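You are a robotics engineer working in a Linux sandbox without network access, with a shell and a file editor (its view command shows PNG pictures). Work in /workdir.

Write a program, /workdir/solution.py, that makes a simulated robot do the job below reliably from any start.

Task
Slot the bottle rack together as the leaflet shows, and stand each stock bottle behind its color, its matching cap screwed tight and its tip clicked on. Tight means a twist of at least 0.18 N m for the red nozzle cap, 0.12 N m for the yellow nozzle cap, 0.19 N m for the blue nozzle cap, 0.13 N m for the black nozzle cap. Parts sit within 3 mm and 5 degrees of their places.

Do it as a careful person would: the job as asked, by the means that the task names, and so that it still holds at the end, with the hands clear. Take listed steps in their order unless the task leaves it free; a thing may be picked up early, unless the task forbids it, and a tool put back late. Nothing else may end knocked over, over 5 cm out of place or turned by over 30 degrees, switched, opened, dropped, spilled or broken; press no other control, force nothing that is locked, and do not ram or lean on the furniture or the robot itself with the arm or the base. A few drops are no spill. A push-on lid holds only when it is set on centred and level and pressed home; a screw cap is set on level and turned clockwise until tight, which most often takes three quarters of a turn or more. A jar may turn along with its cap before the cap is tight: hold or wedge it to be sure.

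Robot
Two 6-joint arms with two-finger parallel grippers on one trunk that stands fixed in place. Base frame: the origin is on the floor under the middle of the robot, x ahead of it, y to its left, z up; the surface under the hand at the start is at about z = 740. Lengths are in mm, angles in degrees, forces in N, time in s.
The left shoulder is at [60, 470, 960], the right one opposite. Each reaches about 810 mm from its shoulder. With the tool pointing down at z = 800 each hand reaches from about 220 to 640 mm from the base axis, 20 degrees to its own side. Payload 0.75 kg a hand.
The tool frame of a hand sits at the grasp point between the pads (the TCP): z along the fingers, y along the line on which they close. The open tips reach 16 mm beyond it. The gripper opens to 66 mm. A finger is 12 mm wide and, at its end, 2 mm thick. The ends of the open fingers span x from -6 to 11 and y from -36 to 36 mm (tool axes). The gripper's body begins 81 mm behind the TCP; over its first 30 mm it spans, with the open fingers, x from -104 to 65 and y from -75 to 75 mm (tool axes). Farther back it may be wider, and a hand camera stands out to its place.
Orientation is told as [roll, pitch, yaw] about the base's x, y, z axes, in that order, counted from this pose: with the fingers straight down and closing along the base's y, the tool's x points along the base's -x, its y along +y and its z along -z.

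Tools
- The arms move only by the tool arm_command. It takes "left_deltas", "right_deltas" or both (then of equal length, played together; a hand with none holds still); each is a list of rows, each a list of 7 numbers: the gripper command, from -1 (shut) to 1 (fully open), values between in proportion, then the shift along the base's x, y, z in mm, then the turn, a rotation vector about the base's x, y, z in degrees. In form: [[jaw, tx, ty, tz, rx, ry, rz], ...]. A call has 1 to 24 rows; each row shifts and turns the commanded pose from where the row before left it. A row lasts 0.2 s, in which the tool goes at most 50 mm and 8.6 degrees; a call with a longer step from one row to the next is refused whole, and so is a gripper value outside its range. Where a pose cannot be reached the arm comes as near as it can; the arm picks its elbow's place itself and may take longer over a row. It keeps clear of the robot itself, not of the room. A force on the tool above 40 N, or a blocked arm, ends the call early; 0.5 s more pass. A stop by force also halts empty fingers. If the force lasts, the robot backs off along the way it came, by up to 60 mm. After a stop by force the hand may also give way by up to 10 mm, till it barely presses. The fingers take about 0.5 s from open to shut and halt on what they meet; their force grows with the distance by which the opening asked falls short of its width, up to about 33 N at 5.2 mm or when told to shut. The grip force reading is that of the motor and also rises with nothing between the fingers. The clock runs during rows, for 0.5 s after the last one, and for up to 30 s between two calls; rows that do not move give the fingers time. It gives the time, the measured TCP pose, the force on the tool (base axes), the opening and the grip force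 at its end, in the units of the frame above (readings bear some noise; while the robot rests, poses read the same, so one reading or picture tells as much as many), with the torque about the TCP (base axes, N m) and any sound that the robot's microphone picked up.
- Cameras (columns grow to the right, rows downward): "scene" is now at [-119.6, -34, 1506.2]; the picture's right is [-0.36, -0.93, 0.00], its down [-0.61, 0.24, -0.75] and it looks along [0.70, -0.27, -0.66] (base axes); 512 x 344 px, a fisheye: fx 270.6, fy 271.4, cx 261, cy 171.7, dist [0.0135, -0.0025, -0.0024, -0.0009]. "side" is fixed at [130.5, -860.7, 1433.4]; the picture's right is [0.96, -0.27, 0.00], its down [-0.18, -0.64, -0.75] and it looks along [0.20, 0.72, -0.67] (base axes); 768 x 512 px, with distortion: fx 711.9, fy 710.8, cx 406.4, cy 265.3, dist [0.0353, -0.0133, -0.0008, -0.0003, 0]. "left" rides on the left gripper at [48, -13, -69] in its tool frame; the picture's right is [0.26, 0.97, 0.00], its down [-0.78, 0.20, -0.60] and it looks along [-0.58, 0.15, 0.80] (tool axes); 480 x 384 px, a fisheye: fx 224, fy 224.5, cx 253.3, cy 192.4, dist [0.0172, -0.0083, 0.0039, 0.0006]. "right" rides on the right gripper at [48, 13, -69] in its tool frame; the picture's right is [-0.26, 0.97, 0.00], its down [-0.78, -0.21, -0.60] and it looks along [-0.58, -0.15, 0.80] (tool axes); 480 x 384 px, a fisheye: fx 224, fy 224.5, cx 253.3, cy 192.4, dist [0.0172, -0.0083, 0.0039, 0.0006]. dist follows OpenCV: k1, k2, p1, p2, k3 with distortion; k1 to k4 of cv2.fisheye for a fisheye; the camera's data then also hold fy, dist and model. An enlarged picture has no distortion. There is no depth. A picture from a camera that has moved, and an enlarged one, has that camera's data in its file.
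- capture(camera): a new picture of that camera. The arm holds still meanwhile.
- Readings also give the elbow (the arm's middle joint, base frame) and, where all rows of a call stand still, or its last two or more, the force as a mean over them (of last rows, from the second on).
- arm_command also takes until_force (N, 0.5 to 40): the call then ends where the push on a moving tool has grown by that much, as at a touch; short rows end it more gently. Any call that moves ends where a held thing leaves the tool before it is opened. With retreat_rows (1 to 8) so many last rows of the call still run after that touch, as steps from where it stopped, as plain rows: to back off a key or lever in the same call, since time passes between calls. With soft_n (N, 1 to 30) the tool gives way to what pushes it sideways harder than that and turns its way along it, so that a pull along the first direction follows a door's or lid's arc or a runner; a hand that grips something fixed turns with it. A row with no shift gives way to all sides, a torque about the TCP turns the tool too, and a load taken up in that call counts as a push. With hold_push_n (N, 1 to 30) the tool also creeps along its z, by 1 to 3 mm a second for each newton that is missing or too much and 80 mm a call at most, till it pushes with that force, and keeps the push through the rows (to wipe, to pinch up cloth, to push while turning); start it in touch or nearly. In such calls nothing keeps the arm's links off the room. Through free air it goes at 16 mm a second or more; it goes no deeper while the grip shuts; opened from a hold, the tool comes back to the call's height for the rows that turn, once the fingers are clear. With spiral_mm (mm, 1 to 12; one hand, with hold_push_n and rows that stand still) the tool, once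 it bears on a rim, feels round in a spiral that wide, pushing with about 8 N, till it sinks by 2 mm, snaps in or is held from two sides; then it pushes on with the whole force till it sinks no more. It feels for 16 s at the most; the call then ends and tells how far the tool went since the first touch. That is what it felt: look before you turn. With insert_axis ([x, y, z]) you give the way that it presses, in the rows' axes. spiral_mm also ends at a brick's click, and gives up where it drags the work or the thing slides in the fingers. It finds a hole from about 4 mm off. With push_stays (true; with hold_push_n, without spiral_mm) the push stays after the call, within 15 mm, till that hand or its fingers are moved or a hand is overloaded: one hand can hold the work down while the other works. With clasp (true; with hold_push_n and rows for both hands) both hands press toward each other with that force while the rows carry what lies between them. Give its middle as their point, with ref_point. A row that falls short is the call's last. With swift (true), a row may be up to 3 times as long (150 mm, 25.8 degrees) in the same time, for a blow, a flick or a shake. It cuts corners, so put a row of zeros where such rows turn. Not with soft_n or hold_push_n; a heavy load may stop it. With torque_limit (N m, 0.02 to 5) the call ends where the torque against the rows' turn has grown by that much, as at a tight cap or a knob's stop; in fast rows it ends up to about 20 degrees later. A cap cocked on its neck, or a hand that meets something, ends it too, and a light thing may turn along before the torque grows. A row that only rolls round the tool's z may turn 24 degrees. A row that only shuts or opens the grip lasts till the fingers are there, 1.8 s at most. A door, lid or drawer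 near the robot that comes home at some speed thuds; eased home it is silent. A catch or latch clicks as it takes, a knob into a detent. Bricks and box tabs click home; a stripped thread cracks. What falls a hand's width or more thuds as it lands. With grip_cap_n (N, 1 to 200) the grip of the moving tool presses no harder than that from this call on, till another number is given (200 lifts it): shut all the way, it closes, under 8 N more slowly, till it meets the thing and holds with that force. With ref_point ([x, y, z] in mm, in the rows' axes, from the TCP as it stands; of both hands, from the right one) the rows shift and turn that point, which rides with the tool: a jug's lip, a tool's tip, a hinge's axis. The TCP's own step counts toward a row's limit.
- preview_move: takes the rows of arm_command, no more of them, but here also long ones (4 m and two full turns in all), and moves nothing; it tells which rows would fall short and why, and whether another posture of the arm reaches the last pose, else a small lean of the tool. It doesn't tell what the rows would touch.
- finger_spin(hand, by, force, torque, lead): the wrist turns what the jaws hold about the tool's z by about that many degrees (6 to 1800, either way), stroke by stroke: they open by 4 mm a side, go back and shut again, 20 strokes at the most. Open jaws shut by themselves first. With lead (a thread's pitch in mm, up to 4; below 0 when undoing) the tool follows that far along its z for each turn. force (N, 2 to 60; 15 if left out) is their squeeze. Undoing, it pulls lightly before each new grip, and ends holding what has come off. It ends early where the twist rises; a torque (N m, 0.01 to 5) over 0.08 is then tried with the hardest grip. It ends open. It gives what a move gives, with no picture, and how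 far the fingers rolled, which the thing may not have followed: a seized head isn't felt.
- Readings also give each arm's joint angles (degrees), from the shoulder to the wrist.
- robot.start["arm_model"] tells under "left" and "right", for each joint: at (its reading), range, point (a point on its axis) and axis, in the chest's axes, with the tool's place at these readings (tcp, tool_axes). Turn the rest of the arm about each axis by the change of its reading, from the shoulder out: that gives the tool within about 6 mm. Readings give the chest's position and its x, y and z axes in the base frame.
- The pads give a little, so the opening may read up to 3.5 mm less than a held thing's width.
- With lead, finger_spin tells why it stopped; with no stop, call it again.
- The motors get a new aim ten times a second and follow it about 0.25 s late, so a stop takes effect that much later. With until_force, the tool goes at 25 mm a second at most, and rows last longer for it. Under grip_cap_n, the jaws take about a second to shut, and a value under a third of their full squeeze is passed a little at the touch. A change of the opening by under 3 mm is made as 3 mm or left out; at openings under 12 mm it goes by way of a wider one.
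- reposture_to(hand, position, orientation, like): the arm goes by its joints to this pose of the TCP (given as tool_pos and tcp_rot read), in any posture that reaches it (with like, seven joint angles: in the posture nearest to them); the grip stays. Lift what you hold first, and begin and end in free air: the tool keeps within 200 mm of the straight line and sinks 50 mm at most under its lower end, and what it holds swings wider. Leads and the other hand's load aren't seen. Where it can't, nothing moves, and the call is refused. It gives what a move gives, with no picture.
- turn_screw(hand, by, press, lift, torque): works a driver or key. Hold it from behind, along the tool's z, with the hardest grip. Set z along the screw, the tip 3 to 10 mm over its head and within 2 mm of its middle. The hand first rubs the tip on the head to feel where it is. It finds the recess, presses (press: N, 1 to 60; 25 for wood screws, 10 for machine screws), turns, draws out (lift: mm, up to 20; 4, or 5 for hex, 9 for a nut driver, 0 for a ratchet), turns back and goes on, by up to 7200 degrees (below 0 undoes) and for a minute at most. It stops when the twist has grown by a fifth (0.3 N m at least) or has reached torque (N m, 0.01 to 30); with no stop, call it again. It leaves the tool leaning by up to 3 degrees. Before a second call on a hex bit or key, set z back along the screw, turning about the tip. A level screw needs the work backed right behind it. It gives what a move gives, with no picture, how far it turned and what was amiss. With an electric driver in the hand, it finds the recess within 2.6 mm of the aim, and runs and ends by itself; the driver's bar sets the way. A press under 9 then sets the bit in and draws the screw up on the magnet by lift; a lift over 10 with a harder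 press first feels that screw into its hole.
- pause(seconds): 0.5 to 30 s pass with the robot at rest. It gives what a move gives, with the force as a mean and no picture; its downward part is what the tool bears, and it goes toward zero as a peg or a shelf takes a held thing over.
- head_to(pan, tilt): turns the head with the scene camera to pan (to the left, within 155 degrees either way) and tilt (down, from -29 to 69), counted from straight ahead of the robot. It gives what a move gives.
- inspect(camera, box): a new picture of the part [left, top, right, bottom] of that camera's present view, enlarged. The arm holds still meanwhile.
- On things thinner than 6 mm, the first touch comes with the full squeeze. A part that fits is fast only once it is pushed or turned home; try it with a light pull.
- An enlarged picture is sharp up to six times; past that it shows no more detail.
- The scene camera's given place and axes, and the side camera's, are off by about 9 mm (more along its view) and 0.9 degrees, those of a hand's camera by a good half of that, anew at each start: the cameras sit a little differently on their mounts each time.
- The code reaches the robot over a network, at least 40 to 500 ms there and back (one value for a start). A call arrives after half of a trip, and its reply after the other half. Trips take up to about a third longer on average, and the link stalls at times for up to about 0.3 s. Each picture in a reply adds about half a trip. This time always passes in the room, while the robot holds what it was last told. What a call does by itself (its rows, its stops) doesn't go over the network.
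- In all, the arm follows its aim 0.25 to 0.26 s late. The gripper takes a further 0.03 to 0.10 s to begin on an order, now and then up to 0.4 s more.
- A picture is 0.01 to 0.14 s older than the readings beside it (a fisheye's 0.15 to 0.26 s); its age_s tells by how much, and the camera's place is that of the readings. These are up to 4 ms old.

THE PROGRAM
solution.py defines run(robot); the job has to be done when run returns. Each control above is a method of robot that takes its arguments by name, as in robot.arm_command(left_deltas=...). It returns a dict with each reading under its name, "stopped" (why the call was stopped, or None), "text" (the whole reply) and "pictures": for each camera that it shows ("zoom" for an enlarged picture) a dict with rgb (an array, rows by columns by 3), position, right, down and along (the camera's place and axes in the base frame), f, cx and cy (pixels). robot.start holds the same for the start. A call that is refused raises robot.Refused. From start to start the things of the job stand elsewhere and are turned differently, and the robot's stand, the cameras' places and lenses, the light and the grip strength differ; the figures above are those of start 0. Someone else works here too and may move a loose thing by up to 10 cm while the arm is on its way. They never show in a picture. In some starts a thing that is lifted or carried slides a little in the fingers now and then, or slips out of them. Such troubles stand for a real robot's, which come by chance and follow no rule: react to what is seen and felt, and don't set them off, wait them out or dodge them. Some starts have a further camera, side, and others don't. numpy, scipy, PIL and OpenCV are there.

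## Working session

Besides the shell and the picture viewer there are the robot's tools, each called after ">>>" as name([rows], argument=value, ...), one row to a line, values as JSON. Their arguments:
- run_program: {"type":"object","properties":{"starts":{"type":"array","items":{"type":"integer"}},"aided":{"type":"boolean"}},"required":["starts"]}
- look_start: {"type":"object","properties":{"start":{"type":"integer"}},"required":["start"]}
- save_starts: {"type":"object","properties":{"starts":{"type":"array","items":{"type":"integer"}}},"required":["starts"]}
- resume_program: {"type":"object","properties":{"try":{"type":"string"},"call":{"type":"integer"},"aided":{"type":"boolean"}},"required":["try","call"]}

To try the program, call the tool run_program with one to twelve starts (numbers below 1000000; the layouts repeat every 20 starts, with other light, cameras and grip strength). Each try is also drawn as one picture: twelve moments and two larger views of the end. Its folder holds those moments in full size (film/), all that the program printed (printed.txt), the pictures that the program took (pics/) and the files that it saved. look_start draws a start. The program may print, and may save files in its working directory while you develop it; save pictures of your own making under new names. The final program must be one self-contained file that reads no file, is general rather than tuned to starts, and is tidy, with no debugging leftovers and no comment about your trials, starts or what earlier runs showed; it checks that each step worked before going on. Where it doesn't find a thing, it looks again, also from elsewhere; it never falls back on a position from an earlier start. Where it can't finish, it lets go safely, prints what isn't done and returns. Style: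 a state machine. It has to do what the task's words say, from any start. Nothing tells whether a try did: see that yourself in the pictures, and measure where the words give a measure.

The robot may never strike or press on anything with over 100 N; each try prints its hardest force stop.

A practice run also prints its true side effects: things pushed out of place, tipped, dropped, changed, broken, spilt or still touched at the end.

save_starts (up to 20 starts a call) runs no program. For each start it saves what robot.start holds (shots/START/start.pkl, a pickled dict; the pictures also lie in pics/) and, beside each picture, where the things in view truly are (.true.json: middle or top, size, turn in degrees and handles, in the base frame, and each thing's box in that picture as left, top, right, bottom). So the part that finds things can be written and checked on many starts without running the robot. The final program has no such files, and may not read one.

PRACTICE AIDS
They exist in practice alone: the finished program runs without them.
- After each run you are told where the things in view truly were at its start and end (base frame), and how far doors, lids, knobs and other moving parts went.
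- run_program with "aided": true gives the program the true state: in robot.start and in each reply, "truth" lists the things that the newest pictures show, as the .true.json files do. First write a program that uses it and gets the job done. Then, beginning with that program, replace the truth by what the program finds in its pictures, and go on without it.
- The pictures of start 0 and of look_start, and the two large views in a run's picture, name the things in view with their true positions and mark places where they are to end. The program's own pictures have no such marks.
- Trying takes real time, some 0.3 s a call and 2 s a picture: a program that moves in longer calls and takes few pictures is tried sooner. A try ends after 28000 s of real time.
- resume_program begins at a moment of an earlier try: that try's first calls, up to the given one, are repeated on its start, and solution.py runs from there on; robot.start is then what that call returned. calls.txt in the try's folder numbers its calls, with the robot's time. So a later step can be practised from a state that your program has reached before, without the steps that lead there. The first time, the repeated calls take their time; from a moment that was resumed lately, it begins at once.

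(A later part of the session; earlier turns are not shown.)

```bash
cd /workdir; cat src/c_vision.py
```

```text
# ---------------------------------------------------------------- pictures

class View:
    """One picture with its lens; T is the camera's place as the robot reports it."""

    def __init__(self, picture, cast=(0.0, 0.0)):
        self.rgb = np.ascontiguousarray(picture["rgb"])
        self.height, self.width = self.rgb.shape[:2]
        u, _, vt = np.linalg.svd(np.c_[picture["right"], picture["down"], picture["along"]])
        self.T = pose(picture["position"], u @ vt)
        self.focal = vec(picture["f"], picture.get("fy", picture["f"]))
        self.centre = vec(picture["cx"], picture["cy"])
        self.fisheye = picture.get("model") == "fisheye"
        self.dist = np.array(picture["dist"], float) if self.fisheye else None
        smooth = cv2.GaussianBlur(self.rgb.astype(np.float32), (0, 0), 0.6)
        red, green, blue = np.moveaxis(np.log(smooth + 8), 2, 0)
        light = (red + green + blue) / 3
        self.level = float(np.percentile(light[::3, ::3], 90))
        self.features = np.dstack([red - green - cast[0], blue - green - cast[1], light - self.level]).astype(np.float32)
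        self.tones = smooth

    def bent(self, theta):
        s = theta * theta
        k = self.dist
        return theta * (1 + s * (k[0] + s * (k[1] + s * (k[2] + s * k[3]))))

    def project(self, P):
        """Pixels of points given in the camera's frame."""
        if self.fisheye:
            r = np.hypot(P[..., 0], P[..., 1]) + 1e-9
            scale = self.bent(np.minimum(np.arctan2(r, P[..., 2]), 1.5)) / r
        else:
            scale = 1 / np.maximum(P[..., 2], 1e-3)
        return P[..., :2] * scale[..., None] * self.focal + self.centre

    def rays(self, uv):
        xy = (np.asarray(uv, float) - self.centre) / self.focal
        r = np.hypot(xy[..., 0], xy[..., 1]) + 1e-9
        theta = np.arctan(r)
        if self.fisheye:
            theta = r.copy()
            for _ in range(4):
                theta += r - self.bent(theta)
        return np.concatenate([xy * (np.sin(theta) / r)[..., None], np.cos(theta)[..., None]], -1)

    def shows(self, uv, margin=3):
        inside = (uv[..., 0] >= margin) & (uv[..., 0] < self.width - margin)
        inside &= (uv[..., 1] >= margin) & (uv[..., 1] < self.height - margin)
        if self.fisheye and self.width < 500:
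            inside &= np.linalg.norm(uv - self.centre, axis=-1) < 228 - margin
        return inside

    def sample(self, image, uv):
        grid = uv.reshape(-1, uv.shape[-2], 2).astype(np.float32)
        out = cv2.remap(image, grid[..., 0], grid[..., 1], cv2.INTER_LINEAR, borderMode=cv2.BORDER_REPLICATE)
        return out.reshape(*uv.shape[:-1], -1)

    @property
    def odds(self):
        if not hasattr(self, "_odds"):
            self._odds = material_odds(self.features, self.tones > 246)
        return self._odds

    def odds_at(self, uv, material):
        u = np.clip(np.rint(uv[..., 0]).astype(int), 0, self.width - 1)
        v = np.clip(np.rint(uv[..., 1]).astype(int), 0, self.height - 1)
        return self.odds[v, u, material]


# Mean and spread of each material in log(red/green), log(blue/green) and log brightness.
PALETTE = np.array([
    [0.20, -0.33, -0.30, 0.09, 0.13, 0.40],
    [0.40, -0.22, -1.10, 0.12, 0.13, 0.40],
    [1.15, 0.00, -0.95, 0.35, 0.18, 0.50],
    [0.20, -1.40, -0.70, 0.15, 0.50, 0.50],
    [-0.55, 0.70, -0.80, 0.25, 0.30, 0.50],
    [0.00, 0.00, -1.70, 0.10, 0.10, 0.45],
    [0.01, -0.02, -0.15, 0.04, 0.06, 0.35],
    [-0.08, 0.07, -0.35, 0.04, 0.05, 0.30]], np.float32)


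def material_odds(features, burnt):
    """For each pixel, the chance of each material; a burnt-out channel gives only a bound."""
    out = np.empty(features.shape[:2] + (len(PALETTE),), np.float32)
    glare = np.nonzero(burnt.any(-1))
    red, green, blue = burnt[glare].T
    may_be_higher, may_be_lower = np.c_[red, blue, red & False], np.c_[green, green, red | True]
    for k, row in enumerate(PALETTE):
        miss = (features - row[:3]) / row[3:]
        out[..., k] = (1 + (miss ** 2).sum(-1) / 6) ** -4.5 / row[3:].prod()
        miss = miss[glare]
        miss = np.where(np.where(miss < 0, may_be_higher, may_be_lower), 0.3 * miss, miss)
        out[..., k][glare] = (1 + (miss ** 2).sum(-1) / 6) ** -4.5 * (1.0 if k in (PINE, WHITE) else 0.1)
    return out / out.sum(-1, keepdims=True)


def colour_cast(picture):
    """The camera's tint, taken from the bright, nearly grey pixels."""
    view = View(picture)
    a, b, light = view.features[view.tones.max(-1) < 250].T
    bright = light > np.percentile(light, 80)
    tint = vec(0.03, -0.05)
    for reach in (0.2, 0.12, 0.06):
        grey = bright & (np.hypot(a - tint[0], b - tint[1]) < reach)
        if grey.sum() > 50:
            tint = vec(np.median(a[grey]), np.median(b[grey]))
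    return tint


# ---------------------------------------------------------------- fitting models to pictures

class Body:
    """Rigidly joined shapes at the pose T. `spread` is the doubt about that pose, in mm and
    degrees along the base axes, or None for a body that only hides others."""

    def __init__(self, parts, T, spread=None, rides=False):
        self.parts = parts if isinstance(parts, list) else [(parts, np.eye(4))]
        self.T, self.rides = T.copy(), rides
        self.spread = None if spread is None else np.array(spread, float)
        self.seen, self.agreement, self.doubt = 0, 0.0, None


def trace(bodies, eye, rays):
    """Distance, material, normal and body index of what each ray meets first."""
    depth, material = np.full(len(rays), np.inf), np.full(len(rays), OPEN)
    normal, owner = np.zeros((len(rays), 3)), np.full(len(rays), -1)
    for index, body in enumerate(bodies):
        for shape, place in body.parts:
            T = body.T @ place
            to_middle = apply(T, shape.middle) - eye
            gap = to_middle @ to_middle - shape.radius ** 2
            near = np.flatnonzero(rays @ to_middle > math.sqrt(gap)) if gap > 0 else np.arange(len(rays))
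            if len(near):
                t, m, n = shape.cast(apply(inv(T), eye), rays[near] @ T[:3, :3])
                first = t < depth[near]
                hit = near[first]
                depth[hit], material[hit], normal[hit], owner[hit] = t[first], m[first], n[first] @ T[:3, :3].T, index
    return depth, material, normal, owner


def visible_edges(view, camera, bodies, index, spacing=4.0, most=700):
    """Points of a body's edges that the view shows, with the materials on their two sides."""
    body, eye, to_camera = bodies[index], camera[:3, 3], inv(camera)
    points, tangents = [], []
    for shape, place in body.parts:
        T = body.T @ place
        p, t = shape.outline(apply(inv(T), eye))
        points.append(apply(T, p))
        tangents.append(t @ T[:3, :3].T)
    P, tangent = np.vstack(points), np.vstack(tangents)
    local = apply(to_camera, P)
    uv = view.project(local)
    along = view.project(apply(to_camera, P + tangent)) - uv
    length = np.linalg.norm(along, axis=1) + 1e-9
    share = np.minimum(length / spacing, 1) * view.shows(uv) * (local[:, 2] > 5)
    share *= min(1, 2 * most / max(share.sum(), 1))
    keep = np.flatnonzero(np.diff(np.floor(np.r_[0, np.cumsum(share)])) > 0)
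    P, uv = P[keep], uv[keep]
    across = np.c_[-along[keep, 1], along[keep, 0]] / length[keep, None]
    distance = np.linalg.norm(P - eye, axis=1)
    reach = np.maximum(1.3, 0.75 * view.focal[0] / distance)[:, None]
    rays = view.rays(np.vstack([uv - reach * across, uv + reach * across])) @ camera[:3, :3].T
    depth, material, normal, owner = (a.reshape(2, len(P), *a.shape[1:]) for a in trace(bodies, eye, rays))
    facing = np.abs((normal * rays.reshape(2, len(P), 3)).sum(-1))
    rim = (facing < 0.35) & (owner[::-1] != index)
    on_body = (owner == index) & (np.abs(depth - distance) < np.where(rim, 25, 12))
    clear = (depth > distance - 1.5) | (on_body & (rim | (depth > distance - 6)))
    crease = (material[0] != material[1]) | ((normal[0] * normal[1]).sum(-1) < 0.6)
    ends = rays.reshape(2, len(P), 3) * np.minimum(depth, 1e4)[..., None]
    crease |= (np.abs(((ends[0] - ends[1]) * normal).sum(-1)) > 1.5).any(0)
    glancing = (material == WALNUT) & (facing < 0.22)
    material[glancing] = SHEEN
    good = (on_body & ~glancing).any(0) & clear.all(0) & crease
    return {"local": apply(inv(body.T), P[good]), "across": across[good], "material": material[:, good],
            "rise": normal[1, good, 2] - normal[0, good, 2]}


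def edge_evidence(view, uv, edges, reach):
    """How much each offset along the normals looks like the expected edge."""
    across, (left, right) = edges["across"], edges["material"]
    offsets = np.arange(-reach - 3, reach + 3.5)
    line = uv[:, None] + offsets[:, None] * across[:, None]
    sideways = across[:, None, ::-1] * (1, -1)
    tones = sum(view.sample(view.tones, line + k * sideways) for k in (-1, 0, 1)) / 3
    change = (tones[:, 4:-2] - tones[:, 2:-4]) / ((tones[:, 5:-1] + tones[:, 1:-5]) / 2 + 12)
    light = change.mean(-1)
    strength = np.sqrt(light ** 2 + 2.0 * ((change - light[..., None]) ** 2).sum(-1))
    steep = np.linalg.norm(tones[:, 4:-2] - tones[:, 2:-4], axis=-1)

    def fits(own, other):
        chance = view.odds_at(line, np.minimum(np.where(own == OPEN, other, own), TABLE)[:, None])
        return np.where((own >= SHEEN)[:, None], 0.7, np.where((own == OPEN)[:, None], 1 - chance, chance))

    before, after = fits(left, right), fits(right, left)
    sides = (0.06 + (before[:, :-6] + before[:, 1:-5]) / 2) * (0.06 + (after[:, 6:] + after[:, 5:-1]) / 2)
    same = (left == right)[:, None]
    wrong_way = same & (np.abs(edges["rise"]) > 0.6)[:, None] & (light * edges["rise"][:, None] < 0)
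    score = sides * np.where(wrong_way, 0.3, 1.0) * strength / (strength + 0.12) * np.where(same, 0.7, 1.0)
    peak = np.zeros_like(steep, bool)
    peak[:, 1:-1] = (steep[:, 1:-1] >= steep[:, :-2]) & (steep[:, 1:-1] > steep[:, 2:])
    peak &= (strength > 0.03) & view.shows(line[:, 3:-3], 2)
    curve = np.ones_like(steep)
    curve[:, 1:-1] = 2 * steep[:, 1:-1] - steep[:, :-2] - steep[:, 2:]
    place = offsets[3:-3] + np.gradient(steep, axis=1) / np.maximum(curve, 1e-6)
    return np.where(peak, score, 0.0), np.where(peak, place, 0.0)


def skew_rows(gradient, arm):
    """Derivative of gradient . dP for a shift (mm) and a turn (degrees) with lever `arm`."""
    return np.c_[gradient, np.radians(np.cross(arm, gradient))]


def nudged(T, step, pivot):
    R = turn(step[3:])
    return pose(pivot + R @ (T[:3, 3] - pivot) + step[:3], R @ T[:3, :3])


def deviation(T, reference):
    return np.r_[T[:3, 3] - reference[:3, 3], rotvec(T[:3, :3] @ reference[:3, :3].T)]


def refine(views, camera, bodies, doubt=None, reaches=(8, 4, 2.5), anchors=None, noise=1.0):
    """Moves the camera and the free bodies until their edges lie on those in the views. `doubt` is the
    covariance of the camera, or of the camera and all free bodies. Returns the camera's pose and the
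    new covariance of all of them; each free body gets its pose and a verdict."""
    free = [k for k, body in enumerate(bodies) if body.spread is not None]
    anchors = list(anchors or [camera] + [bodies[k].T for k in free])
    size = 6 * (len(free) + 1)
    prior = np.diag(np.concatenate([np.full(6, 1e-3)] + [bodies[k].spread for k in free]) ** 2)
    if doubt is not None:
        prior[:len(doubt), :len(doubt)] = doubt
    prior = np.linalg.inv(prior)
    normal = prior
    for reach in reaches:
        found = []
        for k in free:
            bodies[k].seen, bodies[k].agreement = 0, 0.0
        for view in views:
            zoom = max(1.0, view.focal[0] / 400) if len(views) > 1 else 1.0
            for slot, k in enumerate(free, 1):
                edges = visible_edges(view, camera, bodies, k)
                if len(edges["local"]):
                    uv = view.project(apply(inv(camera) @ bodies[k].T, edges["local"]))
                    found.append((view, zoom, slot, edges, uv, *edge_evidence(view, uv, edges, math.ceil(reach * zoom) + 1)))
        for width in reach * vec(0.6, 0.45, 0.3, 0.25):
            normal = prior.copy()
            poses = [camera] + [bodies[k].T for k in free]
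            offset = np.concatenate([deviation(T, anchor) for T, anchor in zip(poses, anchors)])
            pull = -prior @ offset
            verdicts = []
            for view, zoom, slot, edges, uv, score, place in found:
                body, across = bodies[free[slot - 1]], edges["across"]
                P = apply(body.T, edges["local"])
                local = apply(inv(camera), P)
                now = view.project(local)
                miss = place - ((now - uv) * across).sum(1)[:, None]
                weight = score * np.exp(-0.5 * (miss / (width * zoom)) ** 2)
                rows, best = np.arange(len(P)), weight.argmax(1)
                miss, trust = miss[rows, best], weight[rows, best] / (weight.sum(1) + 0.08)
                verdicts.append((body, len(P), ((np.abs(miss) < 1.5 * zoom) & (score[rows, best] > 0.1)).sum()))
                gradient = np.stack([((view.project(local + 0.01 * e) - now) * across).sum(1) for e in np.eye(3)], 1)
                gradient = gradient @ camera[:3, :3].T / 0.01
                J = np.zeros((len(P), size))
                J[:, 6 * slot:6 * slot + 6] = skew_rows(gradient, P - body.T[:3, 3])
                if not body.rides:
                    J[:, :6] = -skew_rows(gradient, P - camera[:3, 3])
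                w = trust / (noise * zoom * max(1.0, width)) ** 2
                normal += (J.T * w) @ J
                pull += (J.T * w) @ miss
            step = np.linalg.solve(normal, pull)
            for slot, k in enumerate(free, 1):
                bodies[k].T = nudged(bodies[k].T, step[6 * slot:6 * slot + 6], bodies[k].T[:3, 3])
            moved = nudged(camera, step[:6], camera[:3, 3])
            carry = moved @ inv(camera)
            for k, body in enumerate(bodies):
                if body.rides:
                    body.T = carry @ body.T
                    if k in free:
                        anchors[free.index(k) + 1] = carry @ anchors[free.index(k) + 1]
            camera = moved
        for body, count, matched in verdicts:
            body.agreement = (body.agreement * body.seen + matched) / (body.seen + count)
            body.seen += count
    covariance = np.linalg.inv(normal)
    for slot, k in enumerate(free, 1):
        bodies[k].doubt = covariance[6 * slot:6 * slot + 6, 6 * slot:6 * slot + 6]
    return camera, covariance


def patches(view, camera, bodies, indices, count=260):
    """Points just inside the outlines of some bodies (sign 1) and just outside (sign -1)."""
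    points, materials, signs = [], [], []
    for k in indices:
        edges = visible_edges(view, camera, bodies, k)
        P = apply(bodies[k].T, edges["local"])
        if not len(P):
            continue
        uv, distance = view.project(apply(inv(camera), P)), np.linalg.norm(P - camera[:3, 3], axis=1)
        scale = np.maximum(view.focal[0] / distance, 1.0)[:, None]
        for side in (-1, 1):
            for mm in (1.5, 5.0):
                rays = view.rays(uv + side * mm * scale * edges["across"]) @ camera[:3, :3].T
                depth, material, _, owner = trace(bodies, camera[:3, 3], rays)
                own = edges["material"][int(side < 0)]
                inside = (owner == k) & (material < WHITE)
                outside = (owner < 0) & (own < WHITE)
                use = inside | outside
                points.append((camera[:3, 3] + rays * np.where(inside, depth, distance)[:, None])[use])
                materials.append(np.where(inside, material, own)[use])
                signs.append(np.where(inside, 1.0, -1.0)[use])
    if not points or not sum(map(len, points)):
        return np.zeros((0, 3)), np.zeros(0, int), np.zeros(0)
    points, materials, signs = np.vstack(points), np.concatenate(materials), np.concatenate(signs)
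    keep = np.random.default_rng(0).permutation(len(points))[:count]
    return points[keep], materials[keep], signs[keep]


def search(view, camera, marks, pivot, doubt, rounds=5, tries=900):
    """The shift and turn about `pivot`, drawn from the covariance `doubt`, that best lays the
    marks on their colours; and the share of marks that then agree."""
    points, materials, signs = marks
    if len(points) < 8:
        return np.zeros(6), 0.0
    rng = np.random.default_rng(1)
    weights = np.where(signs > 0, 1 / max((signs > 0).sum(), 1), -1 / max((signs < 0).sum(), 1))
    root, inverse = np.linalg.cholesky(doubt), np.linalg.inv(doubt)
    parents, scale = np.zeros((1, 6)), 1.0
    for _ in range(rounds):
        steps = parents[rng.integers(len(parents), size=tries)] + scale * rng.standard_normal((tries, 6)) @ root.T
        steps[:len(parents)] = parents
        R = Rotation.from_rotvec(steps[:, 3:], degrees=True).as_matrix()
        moved = (points - pivot) @ R.transpose(0, 2, 1) + (pivot + steps[:, None, :3] - camera[:3, 3])
        uv = view.project((moved @ camera[:3, :3]).astype(np.float32))
        agree = np.where(view.shows(uv, 0), view.odds_at(uv, materials), 0.3) @ weights
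        order = np.argsort(-agree + 0.004 * ((steps @ inverse) * steps).sum(1))
        parents, scale = steps[order[:10]], scale * 0.45
    return parents[0], float(agree[order[0]])


def stencil(shape, T, eye):
    """Marks on the shape as seen from the eye and on a rim around it: points, materials, weights."""
    middle = apply(T, shape.middle)
    ahead = unit(middle - eye)
    right = unit(np.cross(ahead, UP + (1e-3, 0, 0)))
    axes = np.array([right, np.cross(ahead, right)])
    offsets = apply(T, shape.outline(apply(inv(T), eye))[0]) - eye
    flat = offsets @ axes.T * (np.linalg.norm(middle - eye) / np.maximum(offsets @ ahead, 20))[:, None]
    step = max(1.5, math.sqrt(np.ptp(flat, axis=0).prod() / 400))
    grid = np.dstack(np.meshgrid(*[np.arange(low - 2.5 * step, high + 2.6 * step, step) for low, high in zip(flat.min(0), flat.max(0))]))
    beside = (middle + grid @ axes).reshape(-1, 3)
    rays = (beside - eye) / np.linalg.norm(beside - eye, axis=1, keepdims=True)
    depth, material, _ = shape.cast(apply(inv(T), eye), rays @ T[:3, :3])
    hit = np.isfinite(depth)
    rim = (cv2.dilate(hit.reshape(grid.shape[:2]).astype(np.uint8), np.ones((5, 5))).ravel() > 0) & ~hit
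    rng = np.random.default_rng(0)
    on, off = rng.permutation(np.flatnonzero(hit & (material <= WHITE)))[:70], rng.permutation(np.flatnonzero(rim))[:50]
    points = np.vstack([eye + rays[on] * depth[on, None], beside[off]])
    weights = np.where(material[on] == WHITE, 0.4, 1.0)
    return (points, np.r_[material[on], np.full(len(off), shape.material)],
            np.r_[weights / max(weights.sum(), 1), np.full(len(off), -1 / max(len(off), 1))])


def hidden_by(view, camera, bodies, coarse=3):
    """The pixels that the bodies cover."""
    uv = np.dstack(np.meshgrid(np.arange(0, view.width, coarse), np.arange(0, view.height, coarse))) + (coarse - 1) / 2
    depth = trace(bodies, camera[:3, 3], view.rays(uv.reshape(-1, 2)) @ camera[:3, :3].T)[0]
    mask = cv2.dilate(np.isfinite(depth).reshape(uv.shape[:2]).astype(np.uint8), np.ones((2, 2)), anchor=(0, 0))
    return np.kron(mask, np.ones((coarse, coarse), np.uint8))[:view.height, :view.width] > 0


def candidates(view, camera, shape, rest, spots, hidden, most):
    """The poses, of a shape that rests on the spots in any heading, that best match the colours."""
    eye, to_camera = camera[:3, 3], inv(camera).astype(np.float32)
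    rng = np.random.default_rng(0)

    def chance(points, materials):
        uv = view.project(points.astype(np.float32) @ to_camera[:3, :3].T + to_camera[:3, 3])
        u, v = (np.clip(np.rint(uv[..., k]).astype(int), 0, size - 1) for k, size in enumerate((view.width, view.height)))
        return np.where(view.shows(uv, 0) & ~hidden[v, u], view.odds[v, u, materials], 0.12)

    def polished(spot, yaw):
        points, materials, weights = stencil(shape, pose(spot, rot_z(yaw)) @ rest, eye)
        best = np.zeros(3)
        for scale in (1.0, 0.5, 0.25):
            tries = np.vstack([best, best + scale * rng.standard_normal((90, 3)) * (stride, stride, 180 / turns * (turns > 1))])
            flat = ((points - spot) @ (1, 1j, 0)) * np.exp(1j * np.radians(tries[:, 2:])) + tries[:, :1] + 1j * tries[:, 1:2]
            scores = chance(np.dstack([flat.real + spot[0], flat.imag + spot[1], points[:, 2] + 0 * flat.real]), materials) @ weights
            best = tries[scores.argmax()]
        return scores.max(), spot + (best[0], best[1], 0), yaw + best[2]

    def distinct(found, count):
        best = []
        for score, spot, yaw in sorted(found, key=lambda item: -item[0]):
            if len(best) < count and all(np.linalg.norm(spot - s) > 0.3 * shape.radius + 4 or abs(wrap(yaw - y)) > 100 for _, s, y in best):
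                best.append((score, spot, yaw))
        return best

    stride = spot_stride(shape)
    probes = apply(rest, shape.middle + 0.7 * (shape.points[::len(shape.points) // 16] - shape.middle)) * (0.15, 0.15, 1)
    paints = {shape.material} | {label[4] for label in getattr(shape, "labels", ())[1:]}
    promise = sum(chance(spots[:, None] + probes, paint) - 0.12 * (paint != shape.material) for paint in paints).mean(1)
    spots = spots[promise > min(0.3, 0.6 * promise.max(initial=0) + 0.05) - 0.12 * (len(paints) - 1)]
    if not len(spots):
        return []
    spots = spots[rng.permutation(len(spots))[:1500]]
    cells = np.floor(spots[:, :2] / (0.35 * np.linalg.norm(spots.mean(0) - eye)))
    turns = 1 if isinstance(shape, Turned) and rest[2, 2] > 0.99 else int(np.clip(shape.radius / 2, 16, 40))
    found = []
    for cell in np.unique(cells, axis=0):
        here = spots[(cells == cell).all(1)]
        for yaw in np.arange(turns) * 360 / turns:
            points, materials, weights = stencil(shape, pose(here.mean(0), rot_z(yaw)) @ rest, eye)
            scores = chance(here[:, None] + (points - here.mean(0)), materials) @ weights
            found += [(scores[k], here[k], yaw) for k in np.argsort(-scores)[:most] if scores[k] > 0.1]
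    found = [polished(spot, yaw) for _, spot, yaw in distinct(found, 2 * most + 10)]
    return [pose(spot, rot_z(yaw)) @ rest for _, spot, yaw in distinct(found, most)]


def spot_stride(shape):
    return float(np.clip(shape.radius / 10, 2.5, 10.0))
```

```bash
cd /workdir; cat src/d_arm.py
```

```text
# ---------------------------------------------------------------- arms

FULL_OPENING = 66.0
ROW_MM, ROW_DEG, ROLL_DEG, ROWS = 49.0, 8.5, 20.0, 24
FRICTION = vec(0.24, 0.71, 0.44, 0.12, 0.13, 0.33)
SAG = vec(0.0, -1.1, -0.65, 0.0, 0.0, 0.0)
GIVE = vec(0.0, 0.19, 0.23, 0.0, 0.9, 0.0)
# What the readings may be off by: six joint offsets, shift and tilt of the shoulder, the camera's seat.
ARM_DOUBT = vec(0.8, 0.7, 0.6, 2.5, 1.5, 2.5, 3, 3, 4, 0.5, 0.5, 4, 4, 4.5, 0.4, 0.4, 0.4)


def jaw_for(opening):
    return float(np.clip(2 * opening / FULL_OPENING - 1, -1, 1))


class Trouble(Exception):
    """A step did not work out; the state machine decides what to do next."""


class Lost(Trouble):
    """A thing is not where it was thought to be."""

    def __init__(self, thing):
        super().__init__(f"the {thing.name} is not where it was")
        self.thing = thing


class Link:
    """The robot's controls, with the newest readings and the sounds heard."""

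    def __init__(self, robot):
        self.robot, self.reading = robot, robot.start

    def call(self, control, **arguments):
        try:
            reply = getattr(self.robot, control)(**arguments)
        except self.robot.Refused as refusal:
            raise Trouble(f"{control} was refused: {refusal}")
        if "left_tool_pos" in reply:
            self.reading = reply
        heard(self, control, reply)  # dev
        return reply


class Arm:
    """One arm. Poses are true ones: the readings corrected by `error`, which the cameras calibrate."""

    def __init__(self, link, name):
        start = link.robot.start
        self.link, self.name = link, name
        self.chain = Chain(start["arm_model"][name], vec(*start["chest position"]))
        self.mount = inv(read_pose(start, name)) @ View(start["pictures"][name]).T
        self.cast = colour_cast(start["pictures"][name])
        self.error, self.doubt = np.zeros(len(ARM_DOUBT)), ARM_DOUBT
        self.jaw, self.held, self.grip, self.width = 1.0, None, None, 0.0
        self.sag, self.way = SAG.copy(), np.zeros(6)
        self.aim, self.goal = self.q + self.sag, self.q

    @property
    def q(self):
        joints = read_joints(self.link.reading, self.name)
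        exact = self.chain.solve(read_pose(self.link.reading, self.name), joints)
        return exact if exact is not None and np.abs(exact - joints).max() < 2 else joints

    def read(self, what):
        return self.link.reading[f"{self.name}_{what}"]

    def footing(self, error):
        return nudged(np.eye(4), np.r_[error[6:11], 0], self.chain.shoulder)

    def tool(self, q=None, error=None):
        error = self.error if error is None else error
        return self.footing(error) @ self.chain.forward((self.q if q is None else q) + error[:6])

    def eye(self, error=None):
        """The camera in the tool's frame."""
        return nudged(self.mount, (self.error if error is None else error)[11:], self.mount[:3, 3])

    def camera(self, view, error=None):
        return self.tool(error=error) @ self.eye(error)

    def solve(self, T, near=None):
        q = self.chain.solve(inv(self.footing(self.error)) @ T, near)
        return None if q is None else q - self.error[:6]

    def strain(self, q):
        """A cost that grows toward the joints' limits, a stretched elbow and a straight wrist."""
        if q is None:
            return math.inf
        bend = q[2] - self.chain.crook
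        if not (16 < bend and q[2] < 160 and q[1] < 67 and abs(q[3]) < 135 and 14 < q[4] < 120 and abs(q[5]) < 165):
            return math.inf
        return (0.5 * (max(0, 42 - bend) + max(0, q[2] - 140) + max(0, 35 - q[4]) + max(0, q[4] - 108))
                + 0.08 * abs(q[3]) + 0.02 * abs(q[5]))

    def rows(self, aims):
        rows = []
        for first, last in zip([self.aim] + aims, aims):
            only_rolls = np.abs(last - first)[:5].max() < 1e-6
            n = int(np.abs(last - first).max() / (ROLL_DEG if only_rolls else ROW_DEG)) + 1
            while True:
                poses = [self.chain.forward(first + (last - first) * k / n) for k in range(n + 1)]
                steps = np.array([deviation(b, a) for a, b in zip(poses, poses[1:])])
                if only_rolls or (np.linalg.norm(steps.reshape(-1, 2, 3), axis=2) < (ROW_MM, ROW_DEG)).all():
                    break
                n += 1
            rows += [[float(self.jaw), *step] for step in steps.tolist()]
        return rows

    def send(self, aims, **options):
        """Plays the joint aims."""
        rows = self.rows(aims)
        calls = math.ceil(len(rows) / ROWS)
        for k in range(calls):
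            part = rows[k * len(rows) // calls:(k + 1) * len(rows) // calls]
            stopped = self.link.call("arm_command", **{self.name + "_deltas": part}, **options)["stopped"]
            if stopped:
                self.aim, self.goal, self.way = self.q, self.q, np.zeros(6)
                raise Trouble(f"the {self.name} arm was stopped: {stopped}")
        self.aim = aims[-1]

    def follow(self, path, touching=False, **options):
        """Goes through the joint angles of the path, leading each joint by its sag and friction."""
        aims, aim, last, way = [], self.aim, self.goal if touching else self.q, self.way
        for q in path:
            moves = np.abs(q - last) > 0.03
            way = np.where(moves, np.sign(q - last), way)
            aim = np.where(moves, q + self.sag + way * FRICTION, aim)
            last = np.where(moves, q, last)
            aims.append(aim)
        before = self.q
        self.send(aims, **options)
        self.way, self.goal = way, last
        if not touching:
            driven = np.abs(last - before) > 0.03
            self.sag = self.sag + np.where(driven, 0.6, 0.0) * np.clip(last - self.q, -1, 1)

    def line(self, start, end, near, pace=40.0):
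        """Joint angles along a straight line, in steps of at most `pace`; None where the arm can't."""
        swing = rotvec(end[:3, :3] @ start[:3, :3].T)
        ahead = [unit(T[:3, 1] * (1, 1, 0) + 1e-9) for T in (start, end)]
        short = wrap(heading(ahead[1]) - heading(ahead[0])) if np.linalg.norm(swing) > 30 else 0.0
        for about_z in (short, short - math.copysign(360, short)):
            tilt = rotvec(rot_z(-about_z) @ end[:3, :3] @ start[:3, :3].T)
            shift = end[:3, 3] - start[:3, 3]
            n = int(max(np.linalg.norm(shift) / pace, (abs(about_z) + np.linalg.norm(tilt)) / 8.0)) + 1
            path, q = [], near
            for share in np.arange(1, n + 1) / n:
                T = pose(start[:3, 3] + shift * share, rot_z(about_z * share) @ turn(tilt * share) @ start[:3, :3])
                before, q = q, self.solve(T, q)
                if q is None or np.abs(q - before).max() > 40 or abs(q[5]) > 173:
                    break
                path.append(q)
            else:
                return path
        return None

    def route(self, poses, pace=40.0, near=None):
        near = self.q if near is None else near
        path, start = [], self.tool(near)
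        for end in poses:
            leg = self.line(start, end, near, pace)
            if leg is None:
                return None
            path, start, near = path + leg, end, leg[-1]
        return path

    def move(self, *poses, pace=40.0, touching=False, **options):
        """Straight lines through the poses; in touch with something, from the last goal on."""
        path = self.route(poses, pace, self.goal if touching else None)
        if path is None:
            raise Trouble(f"the {self.name} arm can't get to {poses[-1][:3, 3].round()}")
        self.follow(path + path[-1:], touching, **options)

    def bearing(self, q, force):
        """The aim with which the tool, held up at q, bears straight down with that force."""
        torque = np.degrees(self.chain.jacobian(q)[2]) * -force / 1000
        way = np.where(np.abs(GIVE * torque) > 0.1, np.sign(torque), self.way)
        return q + self.sag + GIVE * torque + way * FRICTION

    def relax(self):
        """Stops pressing on whatever the tool touches."""
        self.send([self.q + self.sag] * 2)
        self.goal, self.way = self.q, np.zeros(6)

    def settle(self, T, within=0.5, point=(0, 0, 0), tries=6):
        """Corrects until `point` of the tool is that near its place, seen from above. Returns the miss."""
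        for attempt in range(tries + 1):
            now = self.tool()
            miss = apply(T, point) - apply(now, point)
            twist = rotvec(T[:3, :3] @ now[:3, :3].T)
            if attempt == tries or (np.hypot(*miss[:2]) < within and abs(miss[2]) < 1 + 2 * within
                                    and np.abs(twist).max() < 0.3 + within):
                return miss
            J = self.chain.jacobian(self.q)
            J[:3] += np.radians(np.cross(J[3:].T, now[:3, :3] @ vec(*point))).T
            weight = vec(1, 1, 0.3, 0.6, 0.6, 1.0)
            stiff = vec(1.5, 2.0, 1.5, 0.3, 0.3, 0.3) * (np.linalg.norm(miss) < 2.5)
            A = np.vstack([J * weight[:, None], np.diag(stiff)])
            step = np.linalg.lstsq(A, np.r_[np.r_[miss, twist] * weight, np.zeros(6)], rcond=None)[0]
            self.follow([self.q + step])

    def set_opening(self, opening, **options):
        self.jaw = jaw_for(opening)
        self.send([self.aim], **options)

    def repost(self, T):
        """Goes to T by the joints, which also tells exactly where the arm aims."""
        aim = self.solve(T) + SAG
        target = self.chain.forward(aim)
        self.link.call("reposture_to", hand=self.name, position=target[:3, 3].tolist(),
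                       orientation=pose_angles(target).tolist(), like=np.insert(aim, 2, 0.0).tolist())
        self.aim, self.goal, self.sag, self.way = aim, self.q, SAG.copy(), np.zeros(6)

    @property
    def load(self):
        """The pose of the thing in the hand."""
        return self.tool() @ self.grip

    def picture(self):
        return View(self.link.call("capture", camera=self.name)["pictures"][self.name], self.cast)

    def fingers(self):
        return Body(fingers_shape(round(max(self.read("opening"), 0.5)), 1.0), self.tool(), rides=True)


class Head:
    """The scene camera."""

    def __init__(self, link):
        self.link, self.cast = link, colour_cast(link.robot.start["pictures"]["scene"])
        self.error, self.doubt = np.zeros(6), vec(6, 6, 10, 0.7, 0.7, 0.7)

    def camera(self, view, error=None):
        return view.T @ nudged(np.eye(4), self.error if error is None else error, np.zeros(3))

    def panorama(self, low, high, tilt=52.0, focal=850.0, tile=(170, 114)):
        """Enlarged pictures of the table between two corners, joined into one view."""
        self.link.call("head_to", pan=5.0, tilt=tilt)
        whole = View(self.link.call("capture", camera="scene")["pictures"]["scene"])
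        corners = np.array([(x, y, z) for x in np.linspace(low[0], high[0], 5) for y in np.linspace(low[1], high[1], 5)
                            for z in (TABLE_TOP, TABLE_TOP + 120)])
        local = apply(inv(whole.T), corners)
        uv = np.clip(whole.project(local), 0, (whole.width, whole.height))
        flat = local[:, :2] / local[:, 2:] * focal
        origin, size = flat.min(0), np.ptp(flat, axis=0).astype(int)
        rays = np.dstack([*np.meshgrid(*[(origin[k] + np.arange(size[k])) / focal for k in (0, 1)]), np.ones(size[::-1])])
        rgb, depth = np.zeros((*size[::-1], 3), np.uint8), np.zeros(size[::-1], np.float32)
        counts = np.ceil(np.ptp(uv, axis=0) / (0.9 * np.array(tile))).astype(int)
        for cell in np.ndindex(*counts):
            middle = uv.min(0) + np.ptp(uv, axis=0) * (np.array(cell) + 0.5) / counts
            corner = np.clip(middle - np.array(tile) / 2, 0, vec(whole.width, whole.height) - tile).astype(int)
            part = self.link.call("inspect", camera="scene", box=[*corner.tolist(), *(corner + tile).tolist()])
            part = View(part["pictures"]["zoom"])
            at = part.project(rays @ (whole.T[:3, :3].T @ part.T[:3, :3])).astype(np.float32)
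            inside = np.minimum(at, (part.width - 1, part.height - 1) - at).min(-1)
            tones, usual = cv2.remap(part.rgb, at[..., 0], at[..., 1], cv2.INTER_CUBIC), whole.sample(whole.tones, whole.project(rays[::4, ::4]))
            fair = (inside[::4, ::4] > 0) & (np.maximum(usual.max(-1), tones[::4, ::4].max(-1)) < 240) & (usual.min(-1) > 40)
            gain = np.median(usual[fair].sum(-1) / (tones[::4, ::4][fair].sum(-1) + 1)) if fair.sum() > 100 else 1.0
            rgb[inside > depth] = np.minimum(tones[inside > depth] * gain, 255)
            depth = np.maximum(depth, inside)
        right, down, along = whole.T[:3, :3].T
        return View({"rgb": rgb, "position": whole.T[:3, 3], "right": right, "down": down, "along": along,
                     "f": focal, "cx": -origin[0], "cy": -origin[1]}, self.cast)
```

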